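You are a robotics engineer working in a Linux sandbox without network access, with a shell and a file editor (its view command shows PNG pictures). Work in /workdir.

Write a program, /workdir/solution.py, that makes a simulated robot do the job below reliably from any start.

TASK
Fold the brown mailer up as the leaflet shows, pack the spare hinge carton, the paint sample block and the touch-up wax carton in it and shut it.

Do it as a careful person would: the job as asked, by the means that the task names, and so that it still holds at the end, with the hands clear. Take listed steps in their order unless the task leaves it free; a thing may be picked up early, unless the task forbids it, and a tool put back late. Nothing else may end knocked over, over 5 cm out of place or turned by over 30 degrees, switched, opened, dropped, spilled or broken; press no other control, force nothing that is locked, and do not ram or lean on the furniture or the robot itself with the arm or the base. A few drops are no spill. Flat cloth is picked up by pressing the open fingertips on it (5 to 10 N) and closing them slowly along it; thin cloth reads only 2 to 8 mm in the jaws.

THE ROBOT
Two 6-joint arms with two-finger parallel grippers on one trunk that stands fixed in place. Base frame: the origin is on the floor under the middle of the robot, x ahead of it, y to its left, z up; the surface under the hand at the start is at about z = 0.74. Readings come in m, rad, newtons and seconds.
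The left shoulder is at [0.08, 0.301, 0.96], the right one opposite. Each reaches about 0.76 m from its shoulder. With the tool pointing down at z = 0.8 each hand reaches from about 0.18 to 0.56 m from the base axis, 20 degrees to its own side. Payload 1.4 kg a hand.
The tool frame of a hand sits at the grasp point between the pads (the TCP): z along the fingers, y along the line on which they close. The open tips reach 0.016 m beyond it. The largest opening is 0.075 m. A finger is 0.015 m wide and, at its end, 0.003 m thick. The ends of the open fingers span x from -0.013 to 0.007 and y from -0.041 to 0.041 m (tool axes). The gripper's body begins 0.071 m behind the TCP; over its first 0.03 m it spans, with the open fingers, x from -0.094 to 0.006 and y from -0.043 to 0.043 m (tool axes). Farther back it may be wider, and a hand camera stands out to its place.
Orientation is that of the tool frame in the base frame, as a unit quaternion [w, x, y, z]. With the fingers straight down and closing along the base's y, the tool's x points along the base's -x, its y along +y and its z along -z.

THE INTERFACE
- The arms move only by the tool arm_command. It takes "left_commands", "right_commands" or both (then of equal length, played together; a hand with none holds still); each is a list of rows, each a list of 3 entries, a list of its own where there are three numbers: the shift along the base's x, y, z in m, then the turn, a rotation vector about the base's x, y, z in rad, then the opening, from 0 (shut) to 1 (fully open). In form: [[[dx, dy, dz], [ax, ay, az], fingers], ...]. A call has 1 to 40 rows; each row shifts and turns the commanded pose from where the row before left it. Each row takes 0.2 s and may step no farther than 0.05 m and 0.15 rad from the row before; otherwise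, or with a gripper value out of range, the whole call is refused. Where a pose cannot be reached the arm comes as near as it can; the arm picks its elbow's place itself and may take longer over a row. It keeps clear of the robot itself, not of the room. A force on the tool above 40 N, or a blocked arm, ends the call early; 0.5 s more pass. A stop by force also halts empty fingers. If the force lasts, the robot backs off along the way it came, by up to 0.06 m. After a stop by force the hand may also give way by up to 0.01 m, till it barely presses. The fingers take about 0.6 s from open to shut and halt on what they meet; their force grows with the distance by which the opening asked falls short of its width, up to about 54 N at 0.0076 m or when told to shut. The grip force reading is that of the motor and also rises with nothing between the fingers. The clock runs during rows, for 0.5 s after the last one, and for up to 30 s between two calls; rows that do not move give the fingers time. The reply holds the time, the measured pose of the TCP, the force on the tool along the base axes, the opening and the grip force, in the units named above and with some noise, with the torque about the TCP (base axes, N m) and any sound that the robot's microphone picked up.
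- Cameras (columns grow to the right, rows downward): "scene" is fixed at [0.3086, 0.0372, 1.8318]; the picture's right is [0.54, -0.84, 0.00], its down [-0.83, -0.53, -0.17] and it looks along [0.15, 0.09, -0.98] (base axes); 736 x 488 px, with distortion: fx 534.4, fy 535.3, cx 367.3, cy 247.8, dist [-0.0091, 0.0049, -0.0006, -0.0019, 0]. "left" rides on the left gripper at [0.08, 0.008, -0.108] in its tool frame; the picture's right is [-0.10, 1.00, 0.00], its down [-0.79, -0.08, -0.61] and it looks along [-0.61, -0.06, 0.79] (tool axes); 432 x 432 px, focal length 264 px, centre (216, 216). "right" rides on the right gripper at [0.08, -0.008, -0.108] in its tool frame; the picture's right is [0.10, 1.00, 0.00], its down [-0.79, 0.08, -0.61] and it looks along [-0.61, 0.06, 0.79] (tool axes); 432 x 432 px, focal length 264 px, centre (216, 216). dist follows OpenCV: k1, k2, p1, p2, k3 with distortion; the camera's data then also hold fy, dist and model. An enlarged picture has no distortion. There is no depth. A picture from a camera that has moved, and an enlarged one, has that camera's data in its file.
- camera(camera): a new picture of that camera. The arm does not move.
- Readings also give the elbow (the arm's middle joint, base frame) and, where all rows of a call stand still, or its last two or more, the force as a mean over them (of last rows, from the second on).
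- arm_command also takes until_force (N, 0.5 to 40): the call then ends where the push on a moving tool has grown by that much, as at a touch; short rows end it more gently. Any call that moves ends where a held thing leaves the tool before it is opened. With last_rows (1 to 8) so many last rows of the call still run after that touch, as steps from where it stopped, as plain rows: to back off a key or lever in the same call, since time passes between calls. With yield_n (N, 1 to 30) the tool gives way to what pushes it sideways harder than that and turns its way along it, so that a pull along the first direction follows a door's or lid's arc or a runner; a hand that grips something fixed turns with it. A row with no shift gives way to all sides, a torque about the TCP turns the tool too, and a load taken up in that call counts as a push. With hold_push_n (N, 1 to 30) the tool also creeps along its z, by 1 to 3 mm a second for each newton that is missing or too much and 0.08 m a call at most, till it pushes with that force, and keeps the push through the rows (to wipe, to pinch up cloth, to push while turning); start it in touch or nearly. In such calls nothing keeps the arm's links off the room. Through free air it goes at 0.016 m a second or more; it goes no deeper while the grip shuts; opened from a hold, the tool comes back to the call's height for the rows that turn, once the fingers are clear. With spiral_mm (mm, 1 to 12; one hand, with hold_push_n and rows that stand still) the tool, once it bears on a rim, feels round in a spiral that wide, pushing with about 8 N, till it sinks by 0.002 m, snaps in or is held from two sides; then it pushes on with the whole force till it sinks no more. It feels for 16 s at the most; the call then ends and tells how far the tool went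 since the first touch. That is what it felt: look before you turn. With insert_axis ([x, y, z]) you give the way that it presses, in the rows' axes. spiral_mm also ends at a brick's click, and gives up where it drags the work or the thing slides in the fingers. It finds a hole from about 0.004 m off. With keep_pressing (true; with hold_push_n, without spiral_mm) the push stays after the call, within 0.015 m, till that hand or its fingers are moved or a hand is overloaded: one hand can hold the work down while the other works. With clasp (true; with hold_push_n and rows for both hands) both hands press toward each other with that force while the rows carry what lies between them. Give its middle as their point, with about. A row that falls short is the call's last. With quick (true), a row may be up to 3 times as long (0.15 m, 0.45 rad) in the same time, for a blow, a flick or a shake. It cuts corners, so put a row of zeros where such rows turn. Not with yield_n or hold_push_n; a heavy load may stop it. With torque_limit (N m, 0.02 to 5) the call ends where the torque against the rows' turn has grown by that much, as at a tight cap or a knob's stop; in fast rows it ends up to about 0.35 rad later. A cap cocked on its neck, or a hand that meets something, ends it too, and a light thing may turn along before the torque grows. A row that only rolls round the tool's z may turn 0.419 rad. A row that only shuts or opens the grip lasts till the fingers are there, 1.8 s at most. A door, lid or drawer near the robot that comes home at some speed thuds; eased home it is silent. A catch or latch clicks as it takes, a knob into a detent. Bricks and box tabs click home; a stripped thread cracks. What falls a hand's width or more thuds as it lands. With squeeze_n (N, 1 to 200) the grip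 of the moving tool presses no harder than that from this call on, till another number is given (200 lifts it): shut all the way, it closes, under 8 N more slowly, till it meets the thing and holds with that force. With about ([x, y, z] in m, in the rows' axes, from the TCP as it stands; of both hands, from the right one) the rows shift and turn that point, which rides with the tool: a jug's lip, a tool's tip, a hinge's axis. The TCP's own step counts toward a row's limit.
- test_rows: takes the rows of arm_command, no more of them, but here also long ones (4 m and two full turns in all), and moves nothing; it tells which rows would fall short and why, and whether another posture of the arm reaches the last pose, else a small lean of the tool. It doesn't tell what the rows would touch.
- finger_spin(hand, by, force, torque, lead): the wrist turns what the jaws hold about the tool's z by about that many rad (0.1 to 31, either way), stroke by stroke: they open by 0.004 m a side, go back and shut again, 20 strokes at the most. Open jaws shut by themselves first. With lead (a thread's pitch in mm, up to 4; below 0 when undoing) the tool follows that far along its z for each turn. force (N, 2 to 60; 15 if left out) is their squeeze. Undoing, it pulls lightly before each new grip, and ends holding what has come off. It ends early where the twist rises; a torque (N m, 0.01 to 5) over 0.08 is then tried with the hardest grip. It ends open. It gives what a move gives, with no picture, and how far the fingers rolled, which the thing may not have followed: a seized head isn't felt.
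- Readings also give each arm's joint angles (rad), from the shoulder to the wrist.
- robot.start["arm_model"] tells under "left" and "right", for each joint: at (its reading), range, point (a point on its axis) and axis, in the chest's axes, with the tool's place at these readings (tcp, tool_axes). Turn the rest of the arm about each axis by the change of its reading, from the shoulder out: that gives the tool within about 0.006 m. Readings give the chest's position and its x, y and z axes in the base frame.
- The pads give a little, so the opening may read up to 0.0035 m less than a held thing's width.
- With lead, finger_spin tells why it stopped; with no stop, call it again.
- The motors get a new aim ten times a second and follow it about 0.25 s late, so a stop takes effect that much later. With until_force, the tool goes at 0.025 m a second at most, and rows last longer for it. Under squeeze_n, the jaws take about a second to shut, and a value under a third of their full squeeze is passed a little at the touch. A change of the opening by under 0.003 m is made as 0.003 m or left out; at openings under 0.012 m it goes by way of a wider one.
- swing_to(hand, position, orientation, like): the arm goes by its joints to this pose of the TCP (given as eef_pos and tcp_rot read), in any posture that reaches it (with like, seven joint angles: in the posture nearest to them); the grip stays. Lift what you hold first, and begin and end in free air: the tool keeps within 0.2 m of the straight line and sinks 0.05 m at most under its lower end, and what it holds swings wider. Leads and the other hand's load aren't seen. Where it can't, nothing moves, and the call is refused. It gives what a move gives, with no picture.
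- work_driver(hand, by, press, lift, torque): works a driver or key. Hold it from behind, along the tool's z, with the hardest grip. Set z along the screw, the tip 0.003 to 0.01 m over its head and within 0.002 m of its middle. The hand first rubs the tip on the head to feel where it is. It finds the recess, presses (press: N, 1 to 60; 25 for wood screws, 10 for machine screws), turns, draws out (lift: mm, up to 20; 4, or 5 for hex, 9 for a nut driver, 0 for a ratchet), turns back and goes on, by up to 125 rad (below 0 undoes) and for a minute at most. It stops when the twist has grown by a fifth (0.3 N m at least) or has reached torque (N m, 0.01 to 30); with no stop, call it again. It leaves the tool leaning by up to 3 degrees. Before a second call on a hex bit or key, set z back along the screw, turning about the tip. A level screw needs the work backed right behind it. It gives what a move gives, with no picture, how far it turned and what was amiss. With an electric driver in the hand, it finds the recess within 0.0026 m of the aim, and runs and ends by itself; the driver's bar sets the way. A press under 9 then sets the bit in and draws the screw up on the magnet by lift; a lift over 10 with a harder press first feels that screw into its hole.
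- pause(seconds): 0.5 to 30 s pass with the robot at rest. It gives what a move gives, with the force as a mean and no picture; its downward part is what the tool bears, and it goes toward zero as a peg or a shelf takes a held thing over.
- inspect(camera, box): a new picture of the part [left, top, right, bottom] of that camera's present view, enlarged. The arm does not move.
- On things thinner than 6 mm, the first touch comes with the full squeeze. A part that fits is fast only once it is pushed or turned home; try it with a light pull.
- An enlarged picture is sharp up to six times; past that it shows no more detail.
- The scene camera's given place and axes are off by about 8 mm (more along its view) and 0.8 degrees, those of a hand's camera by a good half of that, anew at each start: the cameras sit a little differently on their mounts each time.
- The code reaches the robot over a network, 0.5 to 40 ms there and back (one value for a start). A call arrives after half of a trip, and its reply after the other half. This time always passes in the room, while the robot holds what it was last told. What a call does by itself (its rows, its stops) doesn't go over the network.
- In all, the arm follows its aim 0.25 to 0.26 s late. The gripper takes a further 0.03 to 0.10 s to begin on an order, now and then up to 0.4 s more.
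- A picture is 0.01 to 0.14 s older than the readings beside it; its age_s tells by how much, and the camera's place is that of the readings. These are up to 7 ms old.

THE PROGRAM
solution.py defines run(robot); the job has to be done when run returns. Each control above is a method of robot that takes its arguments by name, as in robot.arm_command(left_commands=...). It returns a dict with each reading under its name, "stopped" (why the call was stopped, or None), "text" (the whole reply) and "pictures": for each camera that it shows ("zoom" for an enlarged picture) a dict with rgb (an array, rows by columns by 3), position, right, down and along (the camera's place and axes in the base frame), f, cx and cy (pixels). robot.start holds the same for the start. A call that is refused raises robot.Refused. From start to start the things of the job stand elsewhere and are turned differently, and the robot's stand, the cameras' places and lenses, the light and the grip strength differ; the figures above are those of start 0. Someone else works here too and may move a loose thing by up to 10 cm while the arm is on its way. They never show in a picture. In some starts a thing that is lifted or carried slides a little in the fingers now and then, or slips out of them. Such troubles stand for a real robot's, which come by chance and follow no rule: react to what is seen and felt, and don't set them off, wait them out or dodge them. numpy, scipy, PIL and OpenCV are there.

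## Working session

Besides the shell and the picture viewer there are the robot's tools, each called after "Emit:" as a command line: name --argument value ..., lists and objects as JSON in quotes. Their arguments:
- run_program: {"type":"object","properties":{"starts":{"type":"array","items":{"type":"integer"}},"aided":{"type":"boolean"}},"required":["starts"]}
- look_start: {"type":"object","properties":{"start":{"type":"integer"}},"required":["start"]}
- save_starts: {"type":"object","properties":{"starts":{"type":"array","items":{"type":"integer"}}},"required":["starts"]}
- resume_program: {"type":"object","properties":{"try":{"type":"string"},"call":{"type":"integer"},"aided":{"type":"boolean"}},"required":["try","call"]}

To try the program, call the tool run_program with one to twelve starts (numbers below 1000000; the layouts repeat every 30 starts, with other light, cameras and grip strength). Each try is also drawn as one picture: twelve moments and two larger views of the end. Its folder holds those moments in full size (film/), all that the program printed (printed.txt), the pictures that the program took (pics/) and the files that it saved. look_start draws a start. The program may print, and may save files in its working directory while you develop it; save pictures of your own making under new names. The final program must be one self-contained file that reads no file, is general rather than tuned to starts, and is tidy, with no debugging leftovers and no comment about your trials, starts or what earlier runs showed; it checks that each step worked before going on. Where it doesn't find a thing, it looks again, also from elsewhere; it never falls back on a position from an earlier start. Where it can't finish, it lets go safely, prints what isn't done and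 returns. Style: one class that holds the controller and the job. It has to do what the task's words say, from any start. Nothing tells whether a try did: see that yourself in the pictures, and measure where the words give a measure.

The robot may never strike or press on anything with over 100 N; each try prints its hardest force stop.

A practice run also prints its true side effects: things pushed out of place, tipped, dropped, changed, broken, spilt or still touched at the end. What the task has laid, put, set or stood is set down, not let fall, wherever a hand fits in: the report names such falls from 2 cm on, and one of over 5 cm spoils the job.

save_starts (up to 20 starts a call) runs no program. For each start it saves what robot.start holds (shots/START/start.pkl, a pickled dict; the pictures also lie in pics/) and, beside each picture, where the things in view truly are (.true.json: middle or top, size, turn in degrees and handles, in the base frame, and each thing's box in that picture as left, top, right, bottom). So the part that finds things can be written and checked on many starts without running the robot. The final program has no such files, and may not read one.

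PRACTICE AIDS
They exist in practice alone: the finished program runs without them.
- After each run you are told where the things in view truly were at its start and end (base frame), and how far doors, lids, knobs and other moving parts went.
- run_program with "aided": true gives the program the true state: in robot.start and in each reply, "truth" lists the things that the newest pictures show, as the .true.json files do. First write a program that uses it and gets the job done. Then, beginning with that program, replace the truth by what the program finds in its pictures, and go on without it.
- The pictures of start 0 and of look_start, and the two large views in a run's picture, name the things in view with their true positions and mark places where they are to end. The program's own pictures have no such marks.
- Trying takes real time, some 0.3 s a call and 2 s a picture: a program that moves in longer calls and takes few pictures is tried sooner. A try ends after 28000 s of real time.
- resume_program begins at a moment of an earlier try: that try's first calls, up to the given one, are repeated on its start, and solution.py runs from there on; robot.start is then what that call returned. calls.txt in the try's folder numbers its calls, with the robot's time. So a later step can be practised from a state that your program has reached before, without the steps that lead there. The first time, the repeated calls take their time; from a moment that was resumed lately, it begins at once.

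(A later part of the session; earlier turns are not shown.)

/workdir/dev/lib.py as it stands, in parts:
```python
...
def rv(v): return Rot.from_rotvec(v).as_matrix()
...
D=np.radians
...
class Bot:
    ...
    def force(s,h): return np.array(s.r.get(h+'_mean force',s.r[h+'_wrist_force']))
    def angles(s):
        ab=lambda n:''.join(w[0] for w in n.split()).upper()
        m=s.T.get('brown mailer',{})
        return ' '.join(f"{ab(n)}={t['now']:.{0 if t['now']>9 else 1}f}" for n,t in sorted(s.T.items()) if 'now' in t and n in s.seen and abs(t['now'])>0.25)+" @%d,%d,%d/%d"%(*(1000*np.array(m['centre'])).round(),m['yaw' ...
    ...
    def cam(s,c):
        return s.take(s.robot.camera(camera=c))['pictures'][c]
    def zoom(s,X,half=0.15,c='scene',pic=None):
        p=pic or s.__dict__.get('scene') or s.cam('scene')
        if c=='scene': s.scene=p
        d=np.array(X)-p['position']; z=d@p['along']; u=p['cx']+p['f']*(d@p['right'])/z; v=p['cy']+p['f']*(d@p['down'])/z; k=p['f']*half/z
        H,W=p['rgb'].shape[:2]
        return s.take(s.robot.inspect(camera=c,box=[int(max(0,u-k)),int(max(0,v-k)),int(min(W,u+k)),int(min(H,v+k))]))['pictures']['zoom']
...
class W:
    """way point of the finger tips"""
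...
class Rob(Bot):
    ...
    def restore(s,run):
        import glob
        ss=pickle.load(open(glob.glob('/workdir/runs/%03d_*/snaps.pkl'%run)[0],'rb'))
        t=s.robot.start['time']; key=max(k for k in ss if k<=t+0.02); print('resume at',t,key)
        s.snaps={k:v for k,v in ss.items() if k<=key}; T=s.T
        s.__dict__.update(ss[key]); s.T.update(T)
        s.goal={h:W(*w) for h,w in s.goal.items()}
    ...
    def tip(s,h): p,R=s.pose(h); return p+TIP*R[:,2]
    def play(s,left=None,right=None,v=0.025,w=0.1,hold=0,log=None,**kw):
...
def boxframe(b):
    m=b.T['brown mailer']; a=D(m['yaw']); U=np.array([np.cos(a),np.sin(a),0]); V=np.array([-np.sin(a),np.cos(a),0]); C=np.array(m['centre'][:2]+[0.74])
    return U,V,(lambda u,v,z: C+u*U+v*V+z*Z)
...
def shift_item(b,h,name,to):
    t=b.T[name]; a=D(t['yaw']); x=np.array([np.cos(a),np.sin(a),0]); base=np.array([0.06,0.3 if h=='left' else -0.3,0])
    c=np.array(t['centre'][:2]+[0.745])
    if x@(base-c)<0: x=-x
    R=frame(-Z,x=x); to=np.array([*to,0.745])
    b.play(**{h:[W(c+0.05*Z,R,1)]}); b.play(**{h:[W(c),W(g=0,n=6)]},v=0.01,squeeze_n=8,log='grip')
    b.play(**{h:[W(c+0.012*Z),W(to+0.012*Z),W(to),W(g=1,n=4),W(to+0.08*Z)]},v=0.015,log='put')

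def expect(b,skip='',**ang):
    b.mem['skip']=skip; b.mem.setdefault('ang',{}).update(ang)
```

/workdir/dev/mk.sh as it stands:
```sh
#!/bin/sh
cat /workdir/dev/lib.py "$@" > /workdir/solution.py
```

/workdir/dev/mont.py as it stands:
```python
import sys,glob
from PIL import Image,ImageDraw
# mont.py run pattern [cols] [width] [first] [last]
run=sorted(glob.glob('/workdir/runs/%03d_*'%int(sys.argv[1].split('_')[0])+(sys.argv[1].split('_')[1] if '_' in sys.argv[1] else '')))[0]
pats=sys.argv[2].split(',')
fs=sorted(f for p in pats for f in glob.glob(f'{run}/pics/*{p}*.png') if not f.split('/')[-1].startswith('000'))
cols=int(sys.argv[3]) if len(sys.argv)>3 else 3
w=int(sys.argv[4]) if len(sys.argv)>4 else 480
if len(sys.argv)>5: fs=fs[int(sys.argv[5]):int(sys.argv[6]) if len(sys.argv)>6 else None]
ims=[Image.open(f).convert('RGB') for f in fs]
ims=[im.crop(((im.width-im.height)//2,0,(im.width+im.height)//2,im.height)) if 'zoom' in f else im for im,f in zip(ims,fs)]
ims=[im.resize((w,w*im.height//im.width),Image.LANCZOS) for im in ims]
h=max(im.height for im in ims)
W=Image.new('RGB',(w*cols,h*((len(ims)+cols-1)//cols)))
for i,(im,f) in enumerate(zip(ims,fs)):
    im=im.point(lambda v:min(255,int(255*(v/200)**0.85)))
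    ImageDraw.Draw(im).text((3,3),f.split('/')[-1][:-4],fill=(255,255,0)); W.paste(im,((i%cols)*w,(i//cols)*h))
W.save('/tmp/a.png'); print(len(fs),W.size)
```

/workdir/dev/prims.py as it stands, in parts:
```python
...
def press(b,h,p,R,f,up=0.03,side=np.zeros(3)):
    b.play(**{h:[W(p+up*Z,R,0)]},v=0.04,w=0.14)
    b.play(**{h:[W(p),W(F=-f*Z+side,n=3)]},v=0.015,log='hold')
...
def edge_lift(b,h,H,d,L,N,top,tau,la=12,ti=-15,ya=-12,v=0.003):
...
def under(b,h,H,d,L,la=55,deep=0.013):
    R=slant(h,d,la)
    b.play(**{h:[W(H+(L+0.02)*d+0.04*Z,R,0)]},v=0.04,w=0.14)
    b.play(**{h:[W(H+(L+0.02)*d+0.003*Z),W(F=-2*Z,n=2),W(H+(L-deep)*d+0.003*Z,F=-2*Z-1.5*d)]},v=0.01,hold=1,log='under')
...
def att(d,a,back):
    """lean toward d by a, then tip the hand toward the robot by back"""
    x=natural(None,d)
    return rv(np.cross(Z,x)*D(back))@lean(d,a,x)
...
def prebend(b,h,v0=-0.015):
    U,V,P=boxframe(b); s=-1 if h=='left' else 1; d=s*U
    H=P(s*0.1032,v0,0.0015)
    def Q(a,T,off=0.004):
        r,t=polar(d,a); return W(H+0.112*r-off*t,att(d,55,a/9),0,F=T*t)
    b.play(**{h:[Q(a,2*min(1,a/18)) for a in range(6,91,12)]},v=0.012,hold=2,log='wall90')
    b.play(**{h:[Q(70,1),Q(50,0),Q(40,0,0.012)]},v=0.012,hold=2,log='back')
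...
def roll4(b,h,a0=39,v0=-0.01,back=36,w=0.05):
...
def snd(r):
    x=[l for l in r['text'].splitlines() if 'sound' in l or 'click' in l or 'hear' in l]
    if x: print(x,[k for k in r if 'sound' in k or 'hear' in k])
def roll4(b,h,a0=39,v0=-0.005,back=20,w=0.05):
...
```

Emit:
resume_program --try "063_start16" --call 150 --aided true

```text
start 16: the program ran to its end; ended at 405 s after 3 calls; force stops 0; side effects: spares right side is still touched; spares right inner is still touched; spares right roll is still touched; picture: runs/064_start16/film.png
truly, at the start (base frame, m): brown mailer middle [0.429, -0.071, 0.741], turned 0.0 degrees; spare hinge carton middle [0.408, 0.501, 0.75], turned -63.0 degrees; brown mailer inside top [0.429, -0.067, 0.743], turned 0.0 degrees; paint sample block middle [0.252, 0.528, 0.748], turned -93.0 degrees; touch-up wax carton middle [0.399, -0.301, 0.749], turned 15.0 degrees; brown mailer left wall top middle [0.257, -0.071, 0.741], turned to 0.0 degrees (shut 90.0, open 0.0); brown mailer left outer wall middle [0.293, -0.071, 0.741], turned to 0.0 degrees (shut 90.0, open 0.0); brown mailer left inner wall middle [0.222, -0.071, 0.741], turned to 0.0 degrees (shut 90.0, open 0.0); brown mailer left back ear middle [0.301, 0.021, 0.741], turned to 0.0 degrees (shut 90.0, open 0.0); brown mailer left front ear middle [0.302, -0.164, 0.741], turned to -0.0 degrees (shut 90.0, open 0.0); brown mailer back wall middle [0.429, 0.023, 0.741], turned to -0.0 degrees (shut 90.0, open 0.0); brown mailer left lid wing middle [0.312, 0.116, 0.741], turned to 0.0 degrees (shut 90.0, open 0.0); brown mailer front wall middle [0.429, -0.165, 0.741], turned to 0.0 degrees (shut 90.0, open 0.0); brown mailer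 lid middle [0.429, 0.115, 0.741], turned to -0.0 degrees (shut 90.0, open 0.0); brown mailer right outer wall middle [0.565, -0.071, 0.741], turned to 0.0 degrees (shut 90.0, open 0.0); brown mailer right back ear middle [0.556, 0.022, 0.741], turned to 0.0 degrees (shut 90.0, open 0.0)
truly, at the end (base frame, m): brown mailer middle [0.434, -0.002, 0.747], turned -86.0 degrees; spare hinge carton middle [0.408, 0.501, 0.75], turned -63.0 degrees; brown mailer inside top [0.438, -0.001, 0.749], turned -86.0 degrees; paint sample block middle [0.252, 0.528, 0.748], turned -93.0 degrees; brown mailer right outer wall middle [0.442, -0.106, 0.774], turned to 89.8 degrees (shut 90.0, open 0.0); brown mailer right inner wall middle [0.442, -0.1, 0.776], turned to 102.7 degrees (shut 90.0, open 0.0); brown mailer right back ear middle [0.479, -0.1, 0.775], turned to 89.5 degrees (shut 90.0, open 0.0); brown mailer right wall top middle [0.442, -0.105, 0.807], turned to 77.6 degrees (shut 90.0, open 0.0); brown mailer right front ear middle [0.409, -0.105, 0.772], turned to 89.6 degrees (shut 90.0, open 0.0); brown mailer left lid wing middle [0.518, 0.115, 0.873], turned to 1.3 degrees (shut 90.0, open 0.0); brown mailer back wall middle [0.499, 0.002, 0.78], turned to 84.9 degrees (shut 90.0, open 0.0); brown mailer left front ear middle [0.391, 0.103, 0.784], turned to 68.7 degrees (shut 90.0, open 0.0); brown mailer left back ear middle [0.465, 0.111, 0.787], turned to 63.2 degrees (shut 90.0, open 0.0); brown mailer right lid wing middle [0.537, -0.117, 0.86], turned to 0.1 degrees (shut 90.0, open 0.0); brown mailer front wall middle [0.374, -0.008, 0.779], turned to 91.1 degrees (shut 90.0, open 0.0); brown mailer left outer wall middle [0.424, 0.134, 0.755], turned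 to 0.3 degrees (shut 90.0, open 0.0)
truly, parts that move: brown mailer left wall top turns from 90 (shut) to 0 (open) degrees: 0 at the start, 0 to 0 on the way, 0 at the end; brown mailer left outer wall turns from 90 (shut) to 0 (open) degrees: 0 at the start, 0 to 0.3 on the way, 0.3 at the end; brown mailer left inner wall turns from 90 (shut) to 0 (open) degrees: 0 at the start, 0 to 0 on the way, -0 at the end; brown mailer left back ear turns from 90 (shut) to 0 (open) degrees: 0 at the start, 0 to 63.2 on the way, 63.2 at the end; brown mailer left front ear turns from 90 (shut) to 0 (open) degrees: -0 at the start, -0 to 69 on the way, 68.7 at the end; brown mailer back wall turns from 90 (shut) to 0 (open) degrees: -0 at the start, -0 to 85 on the way, 84.9 at the end; brown mailer left lid wing turns from 90 (shut) to 0 (open) degrees: 0 at the start, 0 to 1.3 on the way, 1.3 at the end; brown mailer front wall turns from 90 (shut) to 0 (open) degrees: 0 at the start, 0 to 91.2 on the way, 91.1 at the end
resume at 399.6 399.6
rock 89.8 76.0 104.2 91.1 84.9 3 [-3. -4. 28.] 0.0087 33.3
NOTE {'stopped in row 6 (right hand)': 'the arm was blocked; the commanded pose is now the measured one'}
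STOP stopped in row 6 (right hand): the arm was blocked; the commanded pose is now the measured one
halted
```

```bash
cd /workdir; python3 - <<'EOF'
import json
for s in (0,8,9,25):
    print(s,[(t['name'][:9],t['centre'][:2],t['yaw']) for t in json.load(open(f'shots/{s}/pics/000_scene.true.json'))['things'] if 'yaw' in t and 'centre' in t])
EOF
cat dev/g4.py dev/g5.py dev/g6.py dev/h4.py
```

```text
0 [('brown mai', [0.43, 0.126], -92.0), ('spare hin', [0.588, 0.294], 22.0), ('paint sam', [0.302, 0.42], -84.0), ('touch-up ', [0.298, -0.154], -122.0)]
8 [('brown mai', [0.385, 0.059], -68.0), ('spare hin', [0.565, 0.406], -94.0), ('paint sam', [0.316, 0.417], -14.0), ('touch-up ', [0.31, -0.405], 121.0)]
9 [('brown mai', [0.385, 0.07], -84.0), ('spare hin', [0.523, 0.486], -99.0), ('paint sam', [0.467, 0.355], -151.0), ('touch-up ', [0.415, -0.246], -19.0)]
25 [('brown mai', [0.402, 0.055], -87.0), ('spare hin', [0.614, 0.53], 166.0), ('paint sam', [0.511, 0.341], -29.0), ('touch-up ', [0.369, -0.301], 36.0)]
def main(robot):
    b=Rob(robot); b.restore(37); U,V,P=boxframe(b); L,F='left','right'
    HB=P(0,0.0615,0.0015)
    sweep(b,L,HB,V,[(2,0.228,55),(22,0.225,76),(22,0.13,78)],0.15)
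    sweep(b,L,HB,V,[(22,0.13,78),(46,0.13,72)],0.33)
    p=b.goal[L].p
    b.play(left=[W(P(0,0.22,0.055),slant(L,V,76)),W(P(0,0.33,0.05)),W(P(0,0.33,0.15),slant(L,V,15)),W(P(0,0.13,0.14))],v=0.03,log='off')
    rise(b,F,0.05,-0.16*V)
    press(b,L,P(0,0.10,0.003),slant(L,V,15),5,up=0.05)
    u0=-0.035
    under(b,F,P(u0,-0.0615,0),-V,0.0645)
    rise(b,L,0.04)
    press(b,L,P(u0,0.005,0.003),slant(L,V,28),22)
    U,V,P=boxframe(b)
    H=P(u0,-0.0615,0.0015)
    sweep(b,F,H,-V,[(5,0.052,55),(45,0.052,55)],0.33,2,v=0.008)
    sweep(b,F,H,-V,[(45,0.052,55),(90,0.05,55)],0.33,0,v=0.008)
    sweep(b,F,H,-V,[(90,0.05,55),(120,0.05,60)],0.33,0,v=0.008)
    sweep(b,F,H,-V,[(120,0.05,60),(143,0.05,65)],0.45,0,v=0.008)
    b.cam('right')
    rise(b,L,0.04); 
    b.play(left=[W(P(0,0.13,0.14)),W(P(0,0.33,0.15)),W(P(0,0.33,0.05),slant(L,V,76))],v=0.03,log='round')
    U,V,P=boxframe(b); HB=P(u0,0.0615,0.0015)
    sweep(b,L,HB,V,[(10,0.26,76),(22,0.13,78)],0.1)
    sweep(b,L,HB,V,[(22,0.13,78),(90,0.13,60)],0.33)
    sweep(b,L,HB,V,[(90,0.13,60),(120,0.13,50)],0.33)
    sweep(b,L,HB,V,[(120,0.13,50),(148,0.13,40)],0.35)
    b.zoom(P(0,0.0,0),0.3)
def main(robot):
    b=Rob(robot); b.restore(42); U,V,P=boxframe(b); L,F='left','right'; u0=-0.035
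    HB=P(u0,0.0615,0.0015); HF=P(u0,-0.0615,0.0015)
    sweep(b,L,HB,V,[(38,0.12,78),(65,0.11,72),(75,0.048,68)],0.3)
    sweep(b,L,HB,V,[(75,0.048,68),(115,0.05,55)],0.33)
    sweep(b,L,HB,V,[(115,0.05,55),(143,0.052,45)],0.4,v=0.008)
    b.play(left=W(F=-10*Z-4*V,n=3),hold=2,log='down')
    b.take(robot.pause(seconds=10)); print(b.angles())
    b.cam('left')
    b.play(left=unfold(L,HB,V,0.05,45,60),right=unfold(F,HF,-V,0.05,65,60),hold=2,log='away')
    b.cam('scene'); print(b.angles())
    b.zoom(P(0,0.0,0),0.3); b.cam('left')
def fake(b,c,yaw):
    if type(b.robot).__name__=='Fake': b.T['brown mailer'].update(centre=[*c,0.741],yaw=yaw)
def main(robot):
    b=Rob(robot); b.restore(43); U,V,P=boxframe(b); L,R='left','right'
    away(b,R); away(b,L,0.36)
    shift_item(b,R,'touch-up wax carton',(0.32,-0.45)); away(b,R)
    carry(b,R,(0.42,-0.02),-55,-1); fake(b,(0.42,-0.02),-55)
    b.cam('scene'); print(b.angles())
    p=b.goal[R].p; b.play(right=W(p+[-0.02,-0.07,0.02]))
    carry(b,R,(0.42,0),-90,1); fake(b,(0.42,0),-90)
    away(b,R,0.28)
    b.cam('scene'); print(b.angles())
    hold_in(b,L)
    ear(b,R,-1); b.cam('right'); ear(b,R,1); b.cam('right')
    U,V,P=boxframe(b)
    b.zoom(P(0,0.0,0),0.3); print(b.angles())
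def main(robot):
    b=Rob(robot); b.restore(46); U,V,P=boxframe(b); L,R='left','right'
    rise(b,L,0.11); away(b,L); rise(b,R,0.07)
    hold_in(b,R); ear(b,L,-1); ear(b,L,1)
    rise(b,R,0.11); away(b,R)
    side_under(b,R); prebend(b,R)
    rise(b,L,0.11); hold_ears(b,L)
    roll3(b,R)
    b.cam(R)
    b.zoom(P(0,0.0,0),0.3); print(b.angles())
```

```bash
cd /workdir; cat > dev/i1.py <<'EOF'
def main(robot):
    b=Rob(robot); U,V,P=boxframe(b); L,R='left','right'
    shift_item(b,R,'touch-up wax carton',(0.32,-0.47))
    press(b,L,P(-0.02,0,0.003),att(-U,20,10),22,up=0.05)
    edge_lift(b,R,P(0.1752,0,0),U,0.0625,7,36,0.2)
    under(b,R,P(0.1032,0,0),U,0.1345,deep=0.02)
    prebend(b,R,0)
    p=b.goal[R].p; b.play(right=[W(p+0.05*U),W(p+0.05*U+0.09*Z)])
    roll4(b,R)
    b.zoom(P(0,0.0,0),0.3); print(b.angles())
EOF
sh dev/mk.sh dev/prims.py dev/i1.py; python3 dev/dry.py 25 2>&1 | tail -14 | cut -c1-150
```

```text
23
lines;
IK~ in z0=0.0 r.tip/RIW=0@4 of 12
IK~ a12 r.tip/RIW=1@1 of 7
IK~ under r.tip/RIW=0@9 r.fing/RIW=2@10 r.plate/RIW=2@10 of 10
IK~ wall90 r.tip/RIW=4@1 of 15
| last: ['free[65.6] r', ' @402,55,741']
```

Emit:
run_program --starts '[25]' --aided true

```text
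start 25: the program ran to its end; ended at 71 s after 30 calls; force stops 0; side effects: spares is still touched; picture: runs/065_start25/film.png
truly, at the start (base frame, m): brown mailer middle [0.402, 0.055, 0.741], turned -87.0 degrees; spare hinge carton middle [0.614, 0.53, 0.75], turned 166.0 degrees; brown mailer inside top [0.406, 0.055, 0.743], turned -87.0 degrees; paint sample block middle [0.511, 0.341, 0.748], turned -29.0 degrees; touch-up wax carton middle [0.369, -0.301, 0.749], turned 36.0 degrees; brown mailer right inner wall middle [0.412, -0.152, 0.741], turned to 0.0 degrees (shut 90.0, open 0.0); brown mailer right wall top middle [0.41, -0.116, 0.741], turned to 0.0 degrees (shut 90.0, open 0.0); brown mailer left inner wall middle [0.392, 0.262, 0.741], turned to 0.0 degrees (shut 90.0, open 0.0); brown mailer right outer wall middle [0.408, -0.081, 0.741], turned to 0.0 degrees (shut 90.0, open 0.0); brown mailer right front ear middle [0.315, -0.076, 0.741], turned to -0.0 degrees (shut 90.0, open 0.0); brown mailer left wall top middle [0.394, 0.227, 0.741], turned to 0.0 degrees (shut 90.0, open 0.0); brown mailer right back ear middle [0.5, -0.068, 0.741], turned to 0.0 degrees (shut 90.0, open 0.0)
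truly, at the end (base frame, m): brown mailer middle [0.402, 0.055, 0.741], turned -87.0 degrees; spare hinge carton middle [0.614, 0.53, 0.75], turned 166.0 degrees; brown mailer inside top [0.406, 0.056, 0.743], turned -87.0 degrees; paint sample block middle [0.511, 0.341, 0.748], turned -29.0 degrees; touch-up wax carton middle [0.323, -0.457, 0.749], turned 35.0 degrees; brown mailer right outer wall middle [0.408, -0.081, 0.741], turned to -0.0 degrees (shut 90.0, open 0.0); brown mailer right wall top middle [0.41, -0.116, 0.742], turned to 0.9 degrees (shut 90.0, open 0.0); brown mailer right front ear middle [0.315, -0.076, 0.742], turned to 0.0 degrees (shut 90.0, open 0.0); brown mailer front wall middle [0.308, 0.051, 0.742], turned to 0.0 degrees (shut 90.0, open 0.0); brown mailer right inner wall middle [0.412, -0.152, 0.743], turned to 1.0 degrees (shut 90.0, open 0.0); brown mailer back wall middle [0.496, 0.06, 0.742], turned to 0.0 degrees (shut 90.0, open 0.0); brown mailer left outer wall middle [0.396, 0.191, 0.742], turned to 0.0 degrees (shut 90.0, open 0.0); brown mailer right back ear middle [0.501, -0.068, 0.742], turned to 0.0 degrees (shut 90.0, open 0.0); brown mailer left front ear middle [0.303, 0.178, 0.742], turned to 0.0 degrees (shut 90.0, open 0.0); brown mailer left back ear middle [0.489, 0.187, 0.742], turned to 0.0 degrees (shut 90.0, open 0.0); brown mailer left wall top middle [0.394, 0.227, 0.742], turned to -0.0 degrees (shut 90.0, open 0.0)
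truly, parts that move: brown mailer right inner wall turns from 90 (shut) to 0 (open) degrees: 0 at the start, -0.2 to 11.3 on the way, 1 at the end; brown mailer right wall top turns from 90 (shut) to 0 (open) degrees: 0 at the start, -0.2 to 11.5 on the way, 0.9 at the end; brown mailer left inner wall turns from 90 (shut) to 0 (open) degrees: 0 at the start, 0 to 0 on the way, -0 at the end; brown mailer right outer wall turns from 90 (shut) to 0 (open) degrees: 0 at the start, 0 to 3.7 on the way, -0 at the end; brown mailer right front ear turns from 90 (shut) to 0 (open) degrees: -0 at the start, -0 to -0 on the way, 0 at the end; brown mailer left wall top turns from 90 (shut) to 0 (open) degrees: 0 at the start, 0 to 0 on the way, -0 at the end; brown mailer right back ear turns from 90 (shut) to 0 (open) degrees: 0 at the start, 0 to 0 on the way, 0 at the end; brown mailer right lid wing turns from 90 (shut) to 0 (open) degrees: 0 at the start, 0 to 0 on the way, 0 at the end
grip[8.5] r: e[-3  1 -3] F[ 0 -1  3] w29.1  @402,55,741/-87
put[14.0] r: e[2 1 0] F[ 0  0 -2]  @402,55,741/-87
hold[19.2] l: e[-11   6  -5] F[-1  2 27]  @402,55,741/-87
in z0=0.5[27.1] r: e[-7  9  2] F[-2 -5 -1]  @402,55,741/-87
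a12[29.2] r: e[-7  8 -2] F[ 0 -6 -2] RIW=1.6 ROW=2.7 RWT=1.9 @402,55,741/-87
a24[31.2] r: e[-7  7  0] F[ 0 -7 -1] RIW=6.7 ROW=3.7 RWT=7.0 @402,55,741/-87
a36[33.1] r: e[-7  5 -2] F[ 0 -8 -1] RIW=11 ROW=3.7 RWT=12 @402,55,741/-87
off[35.2] r: e[-3  0 -2] F[ 3  0 -2]  @402,55,741/-87
under[40.2] r: e[  9 -18   3] F[  3 -12   4]  @402,55,741/-87
wall90[44.1] r: e[-4  4  1] F[ 4  0 -1] RIW=1.0 RWT=0.9 @402,55,741/-87
back[47.2] r: e[0 0 0] F[-3  1  1] RIW=1.0 RWT=0.9 @402,55,741/-87
wall90[55.5] r: e[-4  4 -1] F[ 0 -1 -1] RIW=1.0 RWT=0.9 @402,55,741/-87
over[58.1] r: e[-14  -6 -15] F[2 0 1] RIW=1.0 RWT=0.9 @402,55,741/-87
down[61.0] r: e[-13   9 -10] F[-3 -3  1] RIW=1.0 RWT=0.9 @402,55,741/-87
down2[63.1] r: e[-15   3 -16] F[-3 -4  1] RIW=1.0 RWT=0.9 @402,55,741/-87
pinch[66.1] r: e[-12  -3 -13] F[ 2  2 -1] RIW=1.0 RWT=0.9 @402,55,741/-87
press[68.0] r: e[-31 -17 -25] F[0 1 2] RIW=1.0 RWT=0.9 @402,55,741/-87
free[70.5] r: e[-12  -6  -8] F[-1  0 -2] RIW=1.0 RWT=0.9 @402,55,741/-87
RIW=1.0 RWT=0.9 @402,55,741/-87
```

```bash
cd /workdir; grep -n "" runs/065_start25/calls.txt | sed -n 4,12p | cut -c1-40; cat > dev/i1.py <<'EOF'
def main(robot):
    b=Rob(robot); U,V,P=boxframe(b); L,R='left','right'
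    shift_item(b,R,'touch-up wax carton',(0.32,-0.47))
    press(b,L,P(-0.02,0,0.003),att(-U,20,10),22,up=0.05)
    edge_lift(b,R,P(0.170,0,0),U,0.0677,5,63,0.2)
    under(b,R,P(0.1032,0,0),U,0.1345,deep=0.025)
    prebend(b,R,0)
    p=b.goal[R].p; b.play(right=[W(p+0.05*U),W(p+0.05*U+0.09*Z)])
    roll4(b,R,a0=45)
    b.zoom(P(0,0.0,0),0.3); print(b.angles())
EOF
sh dev/mk.sh dev/prims.py dev/i1.py
```

```text
4:4 17.3 s arm_command
5:5 19.2 s arm_command
6:6 21.7 s arm_command
7:7 24.2 s arm_command
8:8 27.1 s arm_command
9:9 29.2 s arm_command
10:10 31.2 s arm_command
11:11 33.1 s arm_command
12:12 35.2 s arm_command
```

Emit:
run_program --starts '[25]' --aided true

```text
start 25: the program ran to its end; ended at 73 s after 30 calls; force stops 0; side effects: spares is still touched; picture: runs/066_start25/film.png
truly, at the start (base frame, m): brown mailer middle [0.402, 0.055, 0.741], turned -87.0 degrees; spare hinge carton middle [0.614, 0.53, 0.75], turned 166.0 degrees; brown mailer inside top [0.406, 0.055, 0.743], turned -87.0 degrees; paint sample block middle [0.511, 0.341, 0.748], turned -29.0 degrees; touch-up wax carton middle [0.369, -0.301, 0.749], turned 36.0 degrees; brown mailer right inner wall middle [0.412, -0.152, 0.741], turned to 0.0 degrees (shut 90.0, open 0.0); brown mailer right wall top middle [0.41, -0.116, 0.741], turned to 0.0 degrees (shut 90.0, open 0.0); brown mailer left inner wall middle [0.392, 0.262, 0.741], turned to 0.0 degrees (shut 90.0, open 0.0); brown mailer right outer wall middle [0.408, -0.081, 0.741], turned to 0.0 degrees (shut 90.0, open 0.0); brown mailer right front ear middle [0.315, -0.076, 0.741], turned to -0.0 degrees (shut 90.0, open 0.0); brown mailer left wall top middle [0.394, 0.227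, 0.741], turned to 0.0 degrees (shut 90.0, open 0.0); brown mailer right back ear middle [0.5, -0.068, 0.741], turned to 0.0 degrees (shut 90.0, open 0.0)
truly, at the end (base frame, m): brown mailer middle [0.402, 0.056, 0.741], turned -87.0 degrees; spare hinge carton middle [0.614, 0.53, 0.75], turned 166.0 degrees; brown mailer inside top [0.406, 0.056, 0.743], turned -87.0 degrees; paint sample block middle [0.511, 0.341, 0.748], turned -29.0 degrees; touch-up wax carton middle [0.322, -0.457, 0.749], turned 36.0 degrees; brown mailer right outer wall middle [0.409, -0.08, 0.741], turned to -0.0 degrees (shut 90.0, open 0.0); brown mailer right wall top middle [0.41, -0.116, 0.742], turned to 9.8 degrees (shut 90.0, open 0.0); brown mailer right front ear middle [0.316, -0.076, 0.742], turned to 0.0 degrees (shut 90.0, open 0.0); brown mailer front wall middle [0.308, 0.051, 0.742], turned to 0.0 degrees (shut 90.0, open 0.0); brown mailer right inner wall middle [0.412, -0.15, 0.751], turned to 5.5 degrees (shut 90.0, open 0.0); brown mailer back wall middle [0.496, 0.06, 0.741], turned to -0.0 degrees (shut 90.0, open 0.0); brown mailer left outer wall middle [0.396, 0.191, 0.742], turned to 0.0 degrees (shut 90.0, open 0.0); brown mailer right back ear middle [0.501, -0.067, 0.742], turned to 0.0 degrees (shut 90.0, open 0.0); brown mailer left front ear middle [0.303, 0.179, 0.742], turned to 0.0 degrees (shut 90.0, open 0.0); brown mailer left back ear middle [0.489, 0.187, 0.742], turned to 0.0 degrees (shut 90.0, open 0.0); brown mailer left wall top middle [0.394, 0.227, 0.742], turned to -0.0 degrees (shut 90.0, open 0.0)
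truly, parts that move: brown mailer right inner wall turns from 90 (shut) to 0 (open) degrees: 0 at the start, -2.1 to 11.7 on the way, 5.5 at the end; brown mailer right wall top turns from 90 (shut) to 0 (open) degrees: 0 at the start, 0 to 12.2 on the way, 9.8 at the end; brown mailer left inner wall turns from 90 (shut) to 0 (open) degrees: 0 at the start, 0 to 0 on the way, -0 at the end; brown mailer right outer wall turns from 90 (shut) to 0 (open) degrees: 0 at the start, 0 to 6.5 on the way, -0 at the end; brown mailer right front ear turns from 90 (shut) to 0 (open) degrees: -0 at the start, -0 to -0 on the way, 0 at the end; brown mailer left wall top turns from 90 (shut) to 0 (open) degrees: 0 at the start, 0 to 0 on the way, -0 at the end; brown mailer right back ear turns from 90 (shut) to 0 (open) degrees: 0 at the start, 0 to 0 on the way, 0 at the end; brown mailer right lid wing turns from 90 (shut) to 0 (open) degrees: 0 at the start, 0 to 0 on the way, 0 at the end
grip[8.5] r: e[-3  1 -3] F[-1 -1  3] w29.1  @402,55,741/-87
put[14.2] r: e[ 2  0 -1] F[ 0  0 -2]  @402,55,741/-87
hold[19.5] l: e[-10   6  -5] F[-2  2 28]  @402,55,741/-87
in z0=0.6[27.2] r: e[-6  8  2] F[-1 -3 -1]  @402,55,741/-87
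a21[30.0] r: e[-6  6 -2] F[ 0 -6 -2] RIW=4.3 ROW=4.9 RWT=4.6 @402,55,741/-87
a42[32.5] r: e[-5  1 -4] F[ 0 -6 -1] RIW=12 ROW=6.5 RWT=12 @402,55,741/-87
a63[35.0] r: e[-7 18 -2] F[ 0 -2 -1] RIW=-1.6 RWT=2.4 @402,55,741/-87
off[37.3] r: e[-1  0 -1] F[ 3  1 -1] RIW=-1.6 RWT=2.4 @402,55,741/-87
under[42.2] r: e[  7 -23   2] F[  3 -14   6] RIW=-2.1 RWT=1.9 @402,56,741/-87
wall90[46.1] r: e[-4  4  1] F[ 4  0 -1] RIW=5.5 RWT=10 @402,56,741/-87
back[49.2] r: e[0 0 0] F[-4  1  1] RIW=5.5 RWT=10 @402,56,741/-87
wall90[57.6] r: e[-3  3  0] F[-1 -1 -1] RIW=5.5 RWT=10 @402,56,741/-87
over[60.1] r: e[-13  -6 -13] F[2 0 0] RIW=5.5 RWT=10 @402,56,741/-87
down[63.1] r: e[-13   8 -11] F[-3 -3  0] RIW=5.5 RWT=10 @402,56,741/-87
down2[65.2] r: e[-14   3 -15] F[-3 -3  1] RIW=5.5 RWT=10 @402,56,741/-87
pinch[68.1] r: e[-12  -3 -13] F[ 2  2 -1] RIW=5.5 RWT=10 @402,56,741/-87
press[70.0] r: e[-31 -17 -25] F[0 1 2] RIW=5.5 RWT=10 @402,56,741/-87
free[72.8] r: e[-12  -4  -8] F[ 0  0 -2] RIW=5.5 RWT=10 @402,56,741/-87
RIW=5.5 RWT=10 @402,56,741/-87
```

```bash
cd /workdir; grep " 49.2 s" runs/066_start25/calls.txt; cat > dev/i2.py <<'EOF'
def main(robot):
    b=Rob(robot); b.restore(66); U,V,P=boxframe(b); L,R='left','right'
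    under(b,R,P(0.1032,0,0),U,0.1345,deep=0.025)
    prebend(b,R,0)
    p=b.goal[R].p; b.play(right=[W(p+0.05*U),W(p+0.05*U+0.09*Z)])
    roll4(b,R,a0=45)
    b.zoom(P(0,0.0,0),0.3); print(b.angles())
EOF
sh dev/mk.sh dev/prims.py dev/i2.py
```

```text
16 49.2 s arm_command
```

Emit:
resume_program --try "066_start25" --call 16 --aided true

```text
start 25: the program ran to its end; ended at 84 s after 18 calls; force stops 0; side effects: spares is still touched; spares right side is still touched; picture: runs/067_start25/film.png
truly, at the start (base frame, m): brown mailer middle [0.402, 0.055, 0.741], turned -87.0 degrees; spare hinge carton middle [0.614, 0.53, 0.75], turned 166.0 degrees; brown mailer inside top [0.406, 0.055, 0.743], turned -87.0 degrees; paint sample block middle [0.511, 0.341, 0.748], turned -29.0 degrees; touch-up wax carton middle [0.369, -0.301, 0.749], turned 36.0 degrees; brown mailer right inner wall middle [0.412, -0.152, 0.741], turned to 0.0 degrees (shut 90.0, open 0.0); brown mailer right wall top middle [0.41, -0.116, 0.741], turned to 0.0 degrees (shut 90.0, open 0.0); brown mailer left inner wall middle [0.392, 0.262, 0.741], turned to 0.0 degrees (shut 90.0, open 0.0); brown mailer right outer wall middle [0.408, -0.081, 0.741], turned to 0.0 degrees (shut 90.0, open 0.0); brown mailer right front ear middle [0.315, -0.076, 0.741], turned to -0.0 degrees (shut 90.0, open 0.0); brown mailer left wall top middle [0.394, 0.227, 0.741], turned to 0.0 degrees (shut 90.0, open 0.0); brown mailer right back ear middle [0.5, -0.068, 0.741], turned to 0.0 degrees (shut 90.0, open 0.0)
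truly, at the end (base frame, m): brown mailer middle [0.402, 0.056, 0.741], turned -87.0 degrees; spare hinge carton middle [0.614, 0.53, 0.75], turned 166.0 degrees; brown mailer inside top [0.406, 0.056, 0.743], turned -87.0 degrees; paint sample block middle [0.511, 0.341, 0.748], turned -29.0 degrees; touch-up wax carton middle [0.322, -0.457, 0.749], turned 36.0 degrees; brown mailer right outer wall middle [0.406, -0.035, 0.772], turned to 113.1 degrees (shut 90.0, open 0.0); brown mailer right wall top middle [0.406, -0.02, 0.804], turned to 12.7 degrees (shut 90.0, open 0.0); brown mailer right front ear middle [0.316, -0.076, 0.742], turned to 0.0 degrees (shut 90.0, open 0.0); brown mailer front wall middle [0.308, 0.051, 0.742], turned to 0.0 degrees (shut 90.0, open 0.0); brown mailer right inner wall middle [0.405, 0.004, 0.83], turned to 8.0 degrees (shut 90.0, open 0.0); brown mailer back wall middle [0.496, 0.06, 0.741], turned to -0.0 degrees (shut 90.0, open 0.0); brown mailer left outer wall middle [0.396, 0.191, 0.742], turned to 0.0 degrees (shut 90.0, open 0.0); brown mailer right back ear middle [0.501, -0.067, 0.742], turned to 0.0 degrees (shut 90.0, open 0.0); brown mailer left front ear middle [0.303, 0.179, 0.742], turned to 0.0 degrees (shut 90.0, open 0.0); brown mailer left back ear middle [0.489, 0.187, 0.742], turned to 0.0 degrees (shut 90.0, open 0.0); brown mailer left wall top middle [0.394, 0.227, 0.742], turned to -0.0 degrees (shut 90.0, open 0.0)
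truly, parts that move: brown mailer right inner wall turns from 90 (shut) to 0 (open) degrees: 0 at the start, -2.1 to 13.6 on the way, 8 at the end; brown mailer right wall top turns from 90 (shut) to 0 (open) degrees: 0 at the start, 0 to 21.9 on the way, 12.7 at the end; brown mailer left inner wall turns from 90 (shut) to 0 (open) degrees: 0 at the start, 0 to 0 on the way, -0 at the end; brown mailer right outer wall turns from 90 (shut) to 0 (open) degrees: 0 at the start, 0 to 141.3 on the way, 113.1 at the end; brown mailer right front ear turns from 90 (shut) to 0 (open) degrees: -0 at the start, -0 to -0 on the way, 0 at the end; brown mailer left wall top turns from 90 (shut) to 0 (open) degrees: 0 at the start, 0 to 0 on the way, -0 at the end; brown mailer right back ear turns from 90 (shut) to 0 (open) degrees: 0 at the start, 0 to 0 on the way, 0 at the end; brown mailer right lid wing turns from 90 (shut) to 0 (open) degrees: 0 at the start, 0 to 0 on the way, 0 at the end
resume at 49.2 49.2
under[53.1] r: e[ 4 -9  2] F[ 3 -6  2] RIW=7.0 RWT=11 @402,56,741/-87
wall90[57.0] r: e[-2  2  2] F[ 4 -1 -1] RIW=14 ROW=76 RWT=22 @402,56,741/-87
back[60.1] r: e[-1 -1  0] F[-4  1  1] RIW=8.4 ROW=35 RWT=13 @402,56,741/-87
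wall90[68.4] r: e[-2  3  0] F[ 0 -1 -1] RIW=10 ROW=80 RWT=17 @402,56,741/-87
over[71.0] r: e[-9  0 -6] F[2 0 2] RIW=10 ROW=116 RWT=17 @402,56,741/-87
down[73.9] r: e[-9 24  0] F[-3 -2  4] RIW=8.7 ROW=140 RWT=15 @402,56,741/-87
down2[76.0] r: e[-9 22 11] F[-4 -3 11] RIW=8.5 ROW=141 RWT=13 @402,56,741/-87
pinch[78.9] r: e[-3  1  5] F[0 0 1] RIW=8.1 ROW=101 RWT=13 @402,56,741/-87
press[80.9] r: e[-30 -20 -26] F[0 0 2] RIW=8.1 ROW=104 RWT=13 @402,56,741/-87
free[83.6] r: e[-18 -17 -12] F[ 0 -1 -2] RIW=8.0 ROW=113 RWT=13 @402,56,741/-87
RIW=8.0 ROW=113 RWT=13 @402,56,741/-87
```

```bash
cd /workdir; ls runs/063_start16/pics; python3 dev/mont.py 63 left 1 864
```

```text
204_left.json
204_left.png
1 (864, 864)
```

View /tmp/a.png

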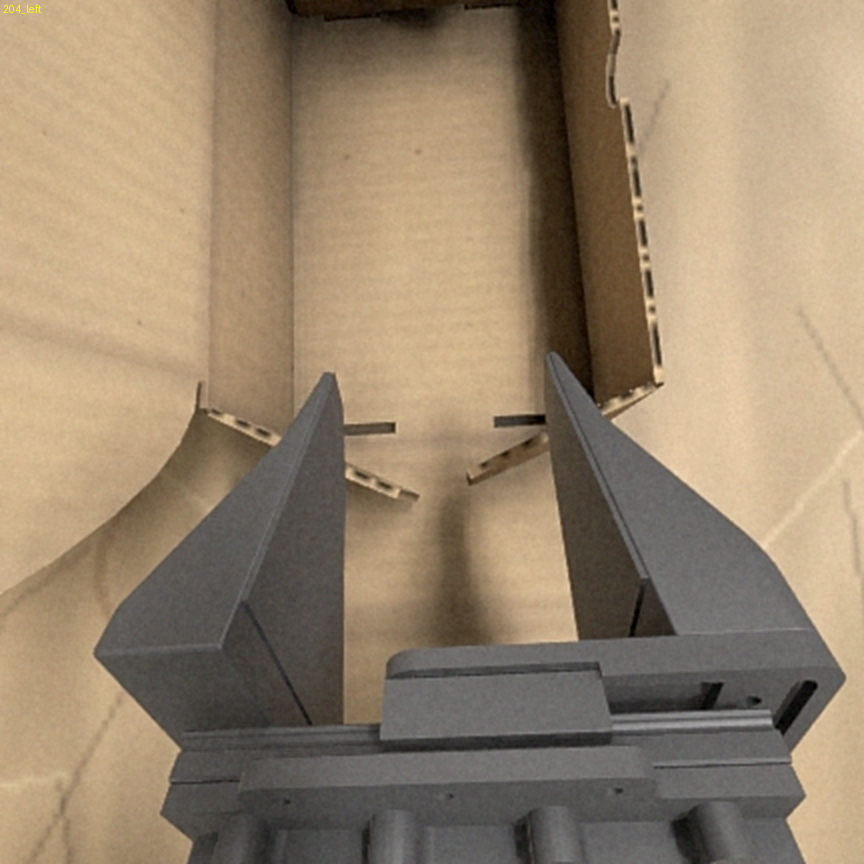

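```bash
cd /workdir; grep " 347.9 s" runs/058_start16/calls.txt
cat > dev/h12.py <<'EOF'
def main(robot):
    b=Rob(robot); b.restore(58); U,V,P=boxframe(b); L,R='left','right'
    expect(b,"ROW RWT RIW RFE RBE LFE LBE L",FW=90,BW=90,L=-22)
    for k in range(5):
        g=b.goal[L]
        b.play(left=[W(g.p+0.003*V,rv(-U*D(2.5))@g.R,F=g.F,n=4)],hold=1); b.cam(L)
        fw,bw=b.T['front wall']['now'],b.T['back wall']['now']; print(k,fw,bw,'back wall' in b.seen)
        if bw>88: break
    roll4(b,R)
    b.zoom(P(0,0.0,0),0.3); print(b.angles())
EOF
sh dev/mk.sh dev/prims.py dev/h12.py; python3 dev/dry.py 16 347.9 2>&1 | tail -4; python3 -c "
import numpy as np
from scipy.spatial.transform import Rotation as R
U=np.array([0,-1,0]);V=np.array([1,0,0]);print(R.from_rotvec(-U*0.1).apply(V))"
```

```text
125 347.9 s arm_command
126 347.9 s camera
lines;
IK~ main:534 l.fing/LLW=6@4 l.body/LLW=5@4 of 4
IK~ main:534 l.fing/LLW=0@4 l.body/LLW=0@4 of 4
| last: ['free[378.7] ', ' @433,0,741/']
[ 0.99500417  0.         -0.09983342]
```

Emit:
resume_program --try "058_start16" --call 125 --aided true

```text
start 16: the program ran to its end; ended at 374 s after 15 calls; force stops 0; side effects: spares right inner is still touched; spares left front ear is still touched; spares left back ear is still touched; picture: runs/068_start16/film.png
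truly, at the start (base frame, m): brown mailer middle [0.429, -0.071, 0.741], turned 0.0 degrees; spare hinge carton middle [0.408, 0.501, 0.75], turned -63.0 degrees; brown mailer inside top [0.429, -0.067, 0.743], turned 0.0 degrees; paint sample block middle [0.252, 0.528, 0.748], turned -93.0 degrees; touch-up wax carton middle [0.399, -0.301, 0.749], turned 15.0 degrees; brown mailer left wall top middle [0.257, -0.071, 0.741], turned to 0.0 degrees (shut 90.0, open 0.0); brown mailer left outer wall middle [0.293, -0.071, 0.741], turned to 0.0 degrees (shut 90.0, open 0.0); brown mailer left inner wall middle [0.222, -0.071, 0.741], turned to 0.0 degrees (shut 90.0, open 0.0); brown mailer left back ear middle [0.301, 0.021, 0.741], turned to 0.0 degrees (shut 90.0, open 0.0); brown mailer left front ear middle [0.302, -0.164, 0.741], turned to -0.0 degrees (shut 90.0, open 0.0); brown mailer back wall middle [0.429, 0.023, 0.741], turned to -0.0 degrees (shut 90.0, open 0.0); brown mailer left lid wing middle [0.312, 0.116, 0.741], turned to 0.0 degrees (shut 90.0, open 0.0); brown mailer front wall middle [0.429, -0.165, 0.741], turned to 0.0 degrees (shut 90.0, open 0.0); brown mailer lid middle [0.429, 0.115, 0.741], turned to -0.0 degrees (shut 90.0, open 0.0); brown mailer right outer wall middle [0.565, -0.071, 0.741], turned to 0.0 degrees (shut 90.0, open 0.0); brown mailer right back ear middle [0.556, 0.022, 0.741], turned to 0.0 degrees (shut 90.0, open 0.0)
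truly, at the end (base frame, m): brown mailer middle [0.432, 0.0, 0.742], turned -87.0 degrees; spare hinge carton middle [0.408, 0.501, 0.75], turned -63.0 degrees; brown mailer inside top [0.436, 0.0, 0.743], turned -87.0 degrees; paint sample block middle [0.252, 0.528, 0.748], turned -93.0 degrees; touch-up wax carton middle [0.322, -0.439, 0.749], turned 9.0 degrees; brown mailer right front ear middle [0.405, -0.102, 0.772], turned to 89.6 degrees (shut 90.0, open 0.0); brown mailer right outer wall middle [0.438, -0.104, 0.774], turned to 88.9 degrees (shut 90.0, open 0.0); brown mailer right inner wall middle [0.437, -0.089, 0.779], turned to 100.5 degrees (shut 90.0, open 0.0); brown mailer right wall top middle [0.438, -0.102, 0.808], turned to 63.2 degrees (shut 90.0, open 0.0); brown mailer left front ear middle [0.387, 0.112, 0.772], turned to 56.0 degrees (shut 90.0, open 0.0); brown mailer left back ear middle [0.463, 0.117, 0.772], turned to 55.3 degrees (shut 90.0, open 0.0); brown mailer left outer wall middle [0.424, 0.135, 0.742], turned to 0.7 degrees (shut 90.0, open 0.0); brown mailer left wall top middle [0.422, 0.171, 0.742], turned to 0.0 degrees (shut 90.0, open 0.0); brown mailer left lid wing middle [0.504, 0.121, 0.864], turned to 1.3 degrees (shut 90.0, open 0.0); brown mailer front wall middle [0.371, -0.004, 0.774], turned to 91.3 degrees (shut 90.0, open 0.0); brown mailer left inner wall middle [0.42, 0.206, 0.743], turned to -0.0 degrees (shut 90.0, open 0.0)
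truly, parts that move: brown mailer left wall top turns from 90 (shut) to 0 (open) degrees: 0 at the start, 0 to 0 on the way, 0 at the end; brown mailer left outer wall turns from 90 (shut) to 0 (open) degrees: 0 at the start, 0 to 5.5 on the way, 0.7 at the end; brown mailer left inner wall turns from 90 (shut) to 0 (open) degrees: 0 at the start, 0 to 0 on the way, -0 at the end; brown mailer left back ear turns from 90 (shut) to 0 (open) degrees: 0 at the start, 0 to 73.6 on the way, 55.3 at the end; brown mailer left front ear turns from 90 (shut) to 0 (open) degrees: -0 at the start, -0 to 81.9 on the way, 56 at the end; brown mailer back wall turns from 90 (shut) to 0 (open) degrees: -0 at the start, -0 to 89 on the way, 89 at the end; brown mailer left lid wing turns from 90 (shut) to 0 (open) degrees: 0 at the start, 0 to 1.3 on the way, 1.3 at the end; brown mailer front wall turns from 90 (shut) to 0 (open) degrees: 0 at the start, 0 to 92.2 on the way, 91.3 at the end
resume at 347.9 347.9
0 88.6 88.9 True
wall90[358.3] r: e[-6  6 -4] F[ 4 -1 -1] LBE=60 LFE=66 LLW=1.3 LOW=5.5 RBE=89 RFE=89 RIW=1.9 ROW=81 RWT=2.7 @432,1,751/-86 t5
over[360.8] r: e[-8 -5 -8] F[ 4 -2  2] LBE=56 LFE=56 LLW=1.3 LOW=0.7 RBE=90 RFE=90 RIW=11 ROW=90 RWT=65 @432,0,741/-86
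down[364.4] r: e[-7 12 -2] F[-3 -4  4] FW=91 LBE=56 LFE=56 LLW=1.3 LOW=0.7 RBE=90 RFE=90 RIW=58 ROW=90 RWT=69 @432,0,741/-86
down2[366.5] r: e[-11  10  -8] F[-2 -3  3] FW=91 LBE=56 LFE=56 LLW=1.3 LOW=0.7 RBE=90 RFE=90 RIW=81 ROW=90 RWT=71 @432,0,741/-86
pinch[369.4] r: e[-11   7  -8] F[2 5 0] w9.0 FW=91 LBE=55 LFE=56 LLW=1.3 LOW=0.7 RBE=90 RFE=90 RIW=111 ROW=90 RWT=69 @432,0,741/-86
press[371.4] r: e[-14   7 -10] F[3 5 8] w9.0 FW=91 LBE=55 LFE=56 LLW=1.3 LOW=0.7 RBE=90 RFE=90 RIW=111 ROW=90 RWT=69 @432,0,741/-87
free[373.9] r: e[-8  4 -6] F[ 1  2 -1] FW=91 LBE=55 LFE=56 LLW=1.3 LOW=0.7 RBE=90 RFE=90 RIW=100 ROW=89 RWT=63 @432,0,742/-87
FW=91 LBE=55 LFE=56 LLW=1.3 LOW=0.7 RFE=90 RIW=100 ROW=89 RWT=63 @432,0,742/-87
```

```bash
cd /workdir; grep " 350.2 s\| 348.1 s" runs/054_start16/calls.txt
cat >> dev/prims.py <<'EOF'
def ang(b,s,h='right'): print(s,'[%.1f]'%b.r['time'],*['%s=%.1f'%(k,b.T[n]['now'])+('' if n in b.seen else '?') for k,n in(('O',h+' outer wall'),('T',h+' wall top'),('I',h+' inner wall'),('FW','front wall'),('BW','back wall'),('FE',h+' front ear'),('BE',h+' back ear'))],'t',b.T['brown mailer']['tilt'],b.force(h).round().astype(int),'w%.1f'%(1000*b.r[h+'_gripper_width']),np.round(1000*(b.tip(h)-b.goal[h].p)).astype(int))
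EOF
cat > dev/h13.py <<'EOF'
def main(robot):
    b=Rob(robot); b.restore(54); U,V,P=boxframe(b); L,R='left','right'; d=U; h=R
    expect(b,"ROW RWT RIW RFE RBE LFE LBE FW",FW=90,BW=83)
    def G(uo,z,w,la,F=(0,0,0),back=30,v0=0.0,n=None):
        "outer finger bears on the wall's top"
        R=att(d,la,back); y=R[:,1]*np.sign(R[:,1]@d)
        return W(P(s*(uo+max(0,(0.066-z)*np.tan(D(-la)))),v0,z)-y*w/2,R,w/0.075,F=F,n=n)
    s=1
    for z,w,la in((0.028,0.033,-3),(0.024,0.027,-5),(0.02,0.022,-6),(0.02,0.018,-6),(0.02,0.0145,-6),(0.02,0.008,-6)):
        snd(b.play(right=[G(0.105,z,w,la,-2*Z-1*d,n=5)],hold=2,squeeze_n=10)); ang(b,'w%.0f'%(w*1000))
    snd(b.play(right=[W(g=0.6,n=6)],hold=2)); ang(b,'free')
EOF
sh dev/mk.sh dev/prims.py dev/h13.py; python3 dev/dry.py 16 350.2 2>&1 | tail -6
```

```text
122 348.1 s arm_command
123 348.1 s camera
124 350.2 s arm_command
8
lines;
| last: ['w8 [361.6] O', 'free [363.7]']
```

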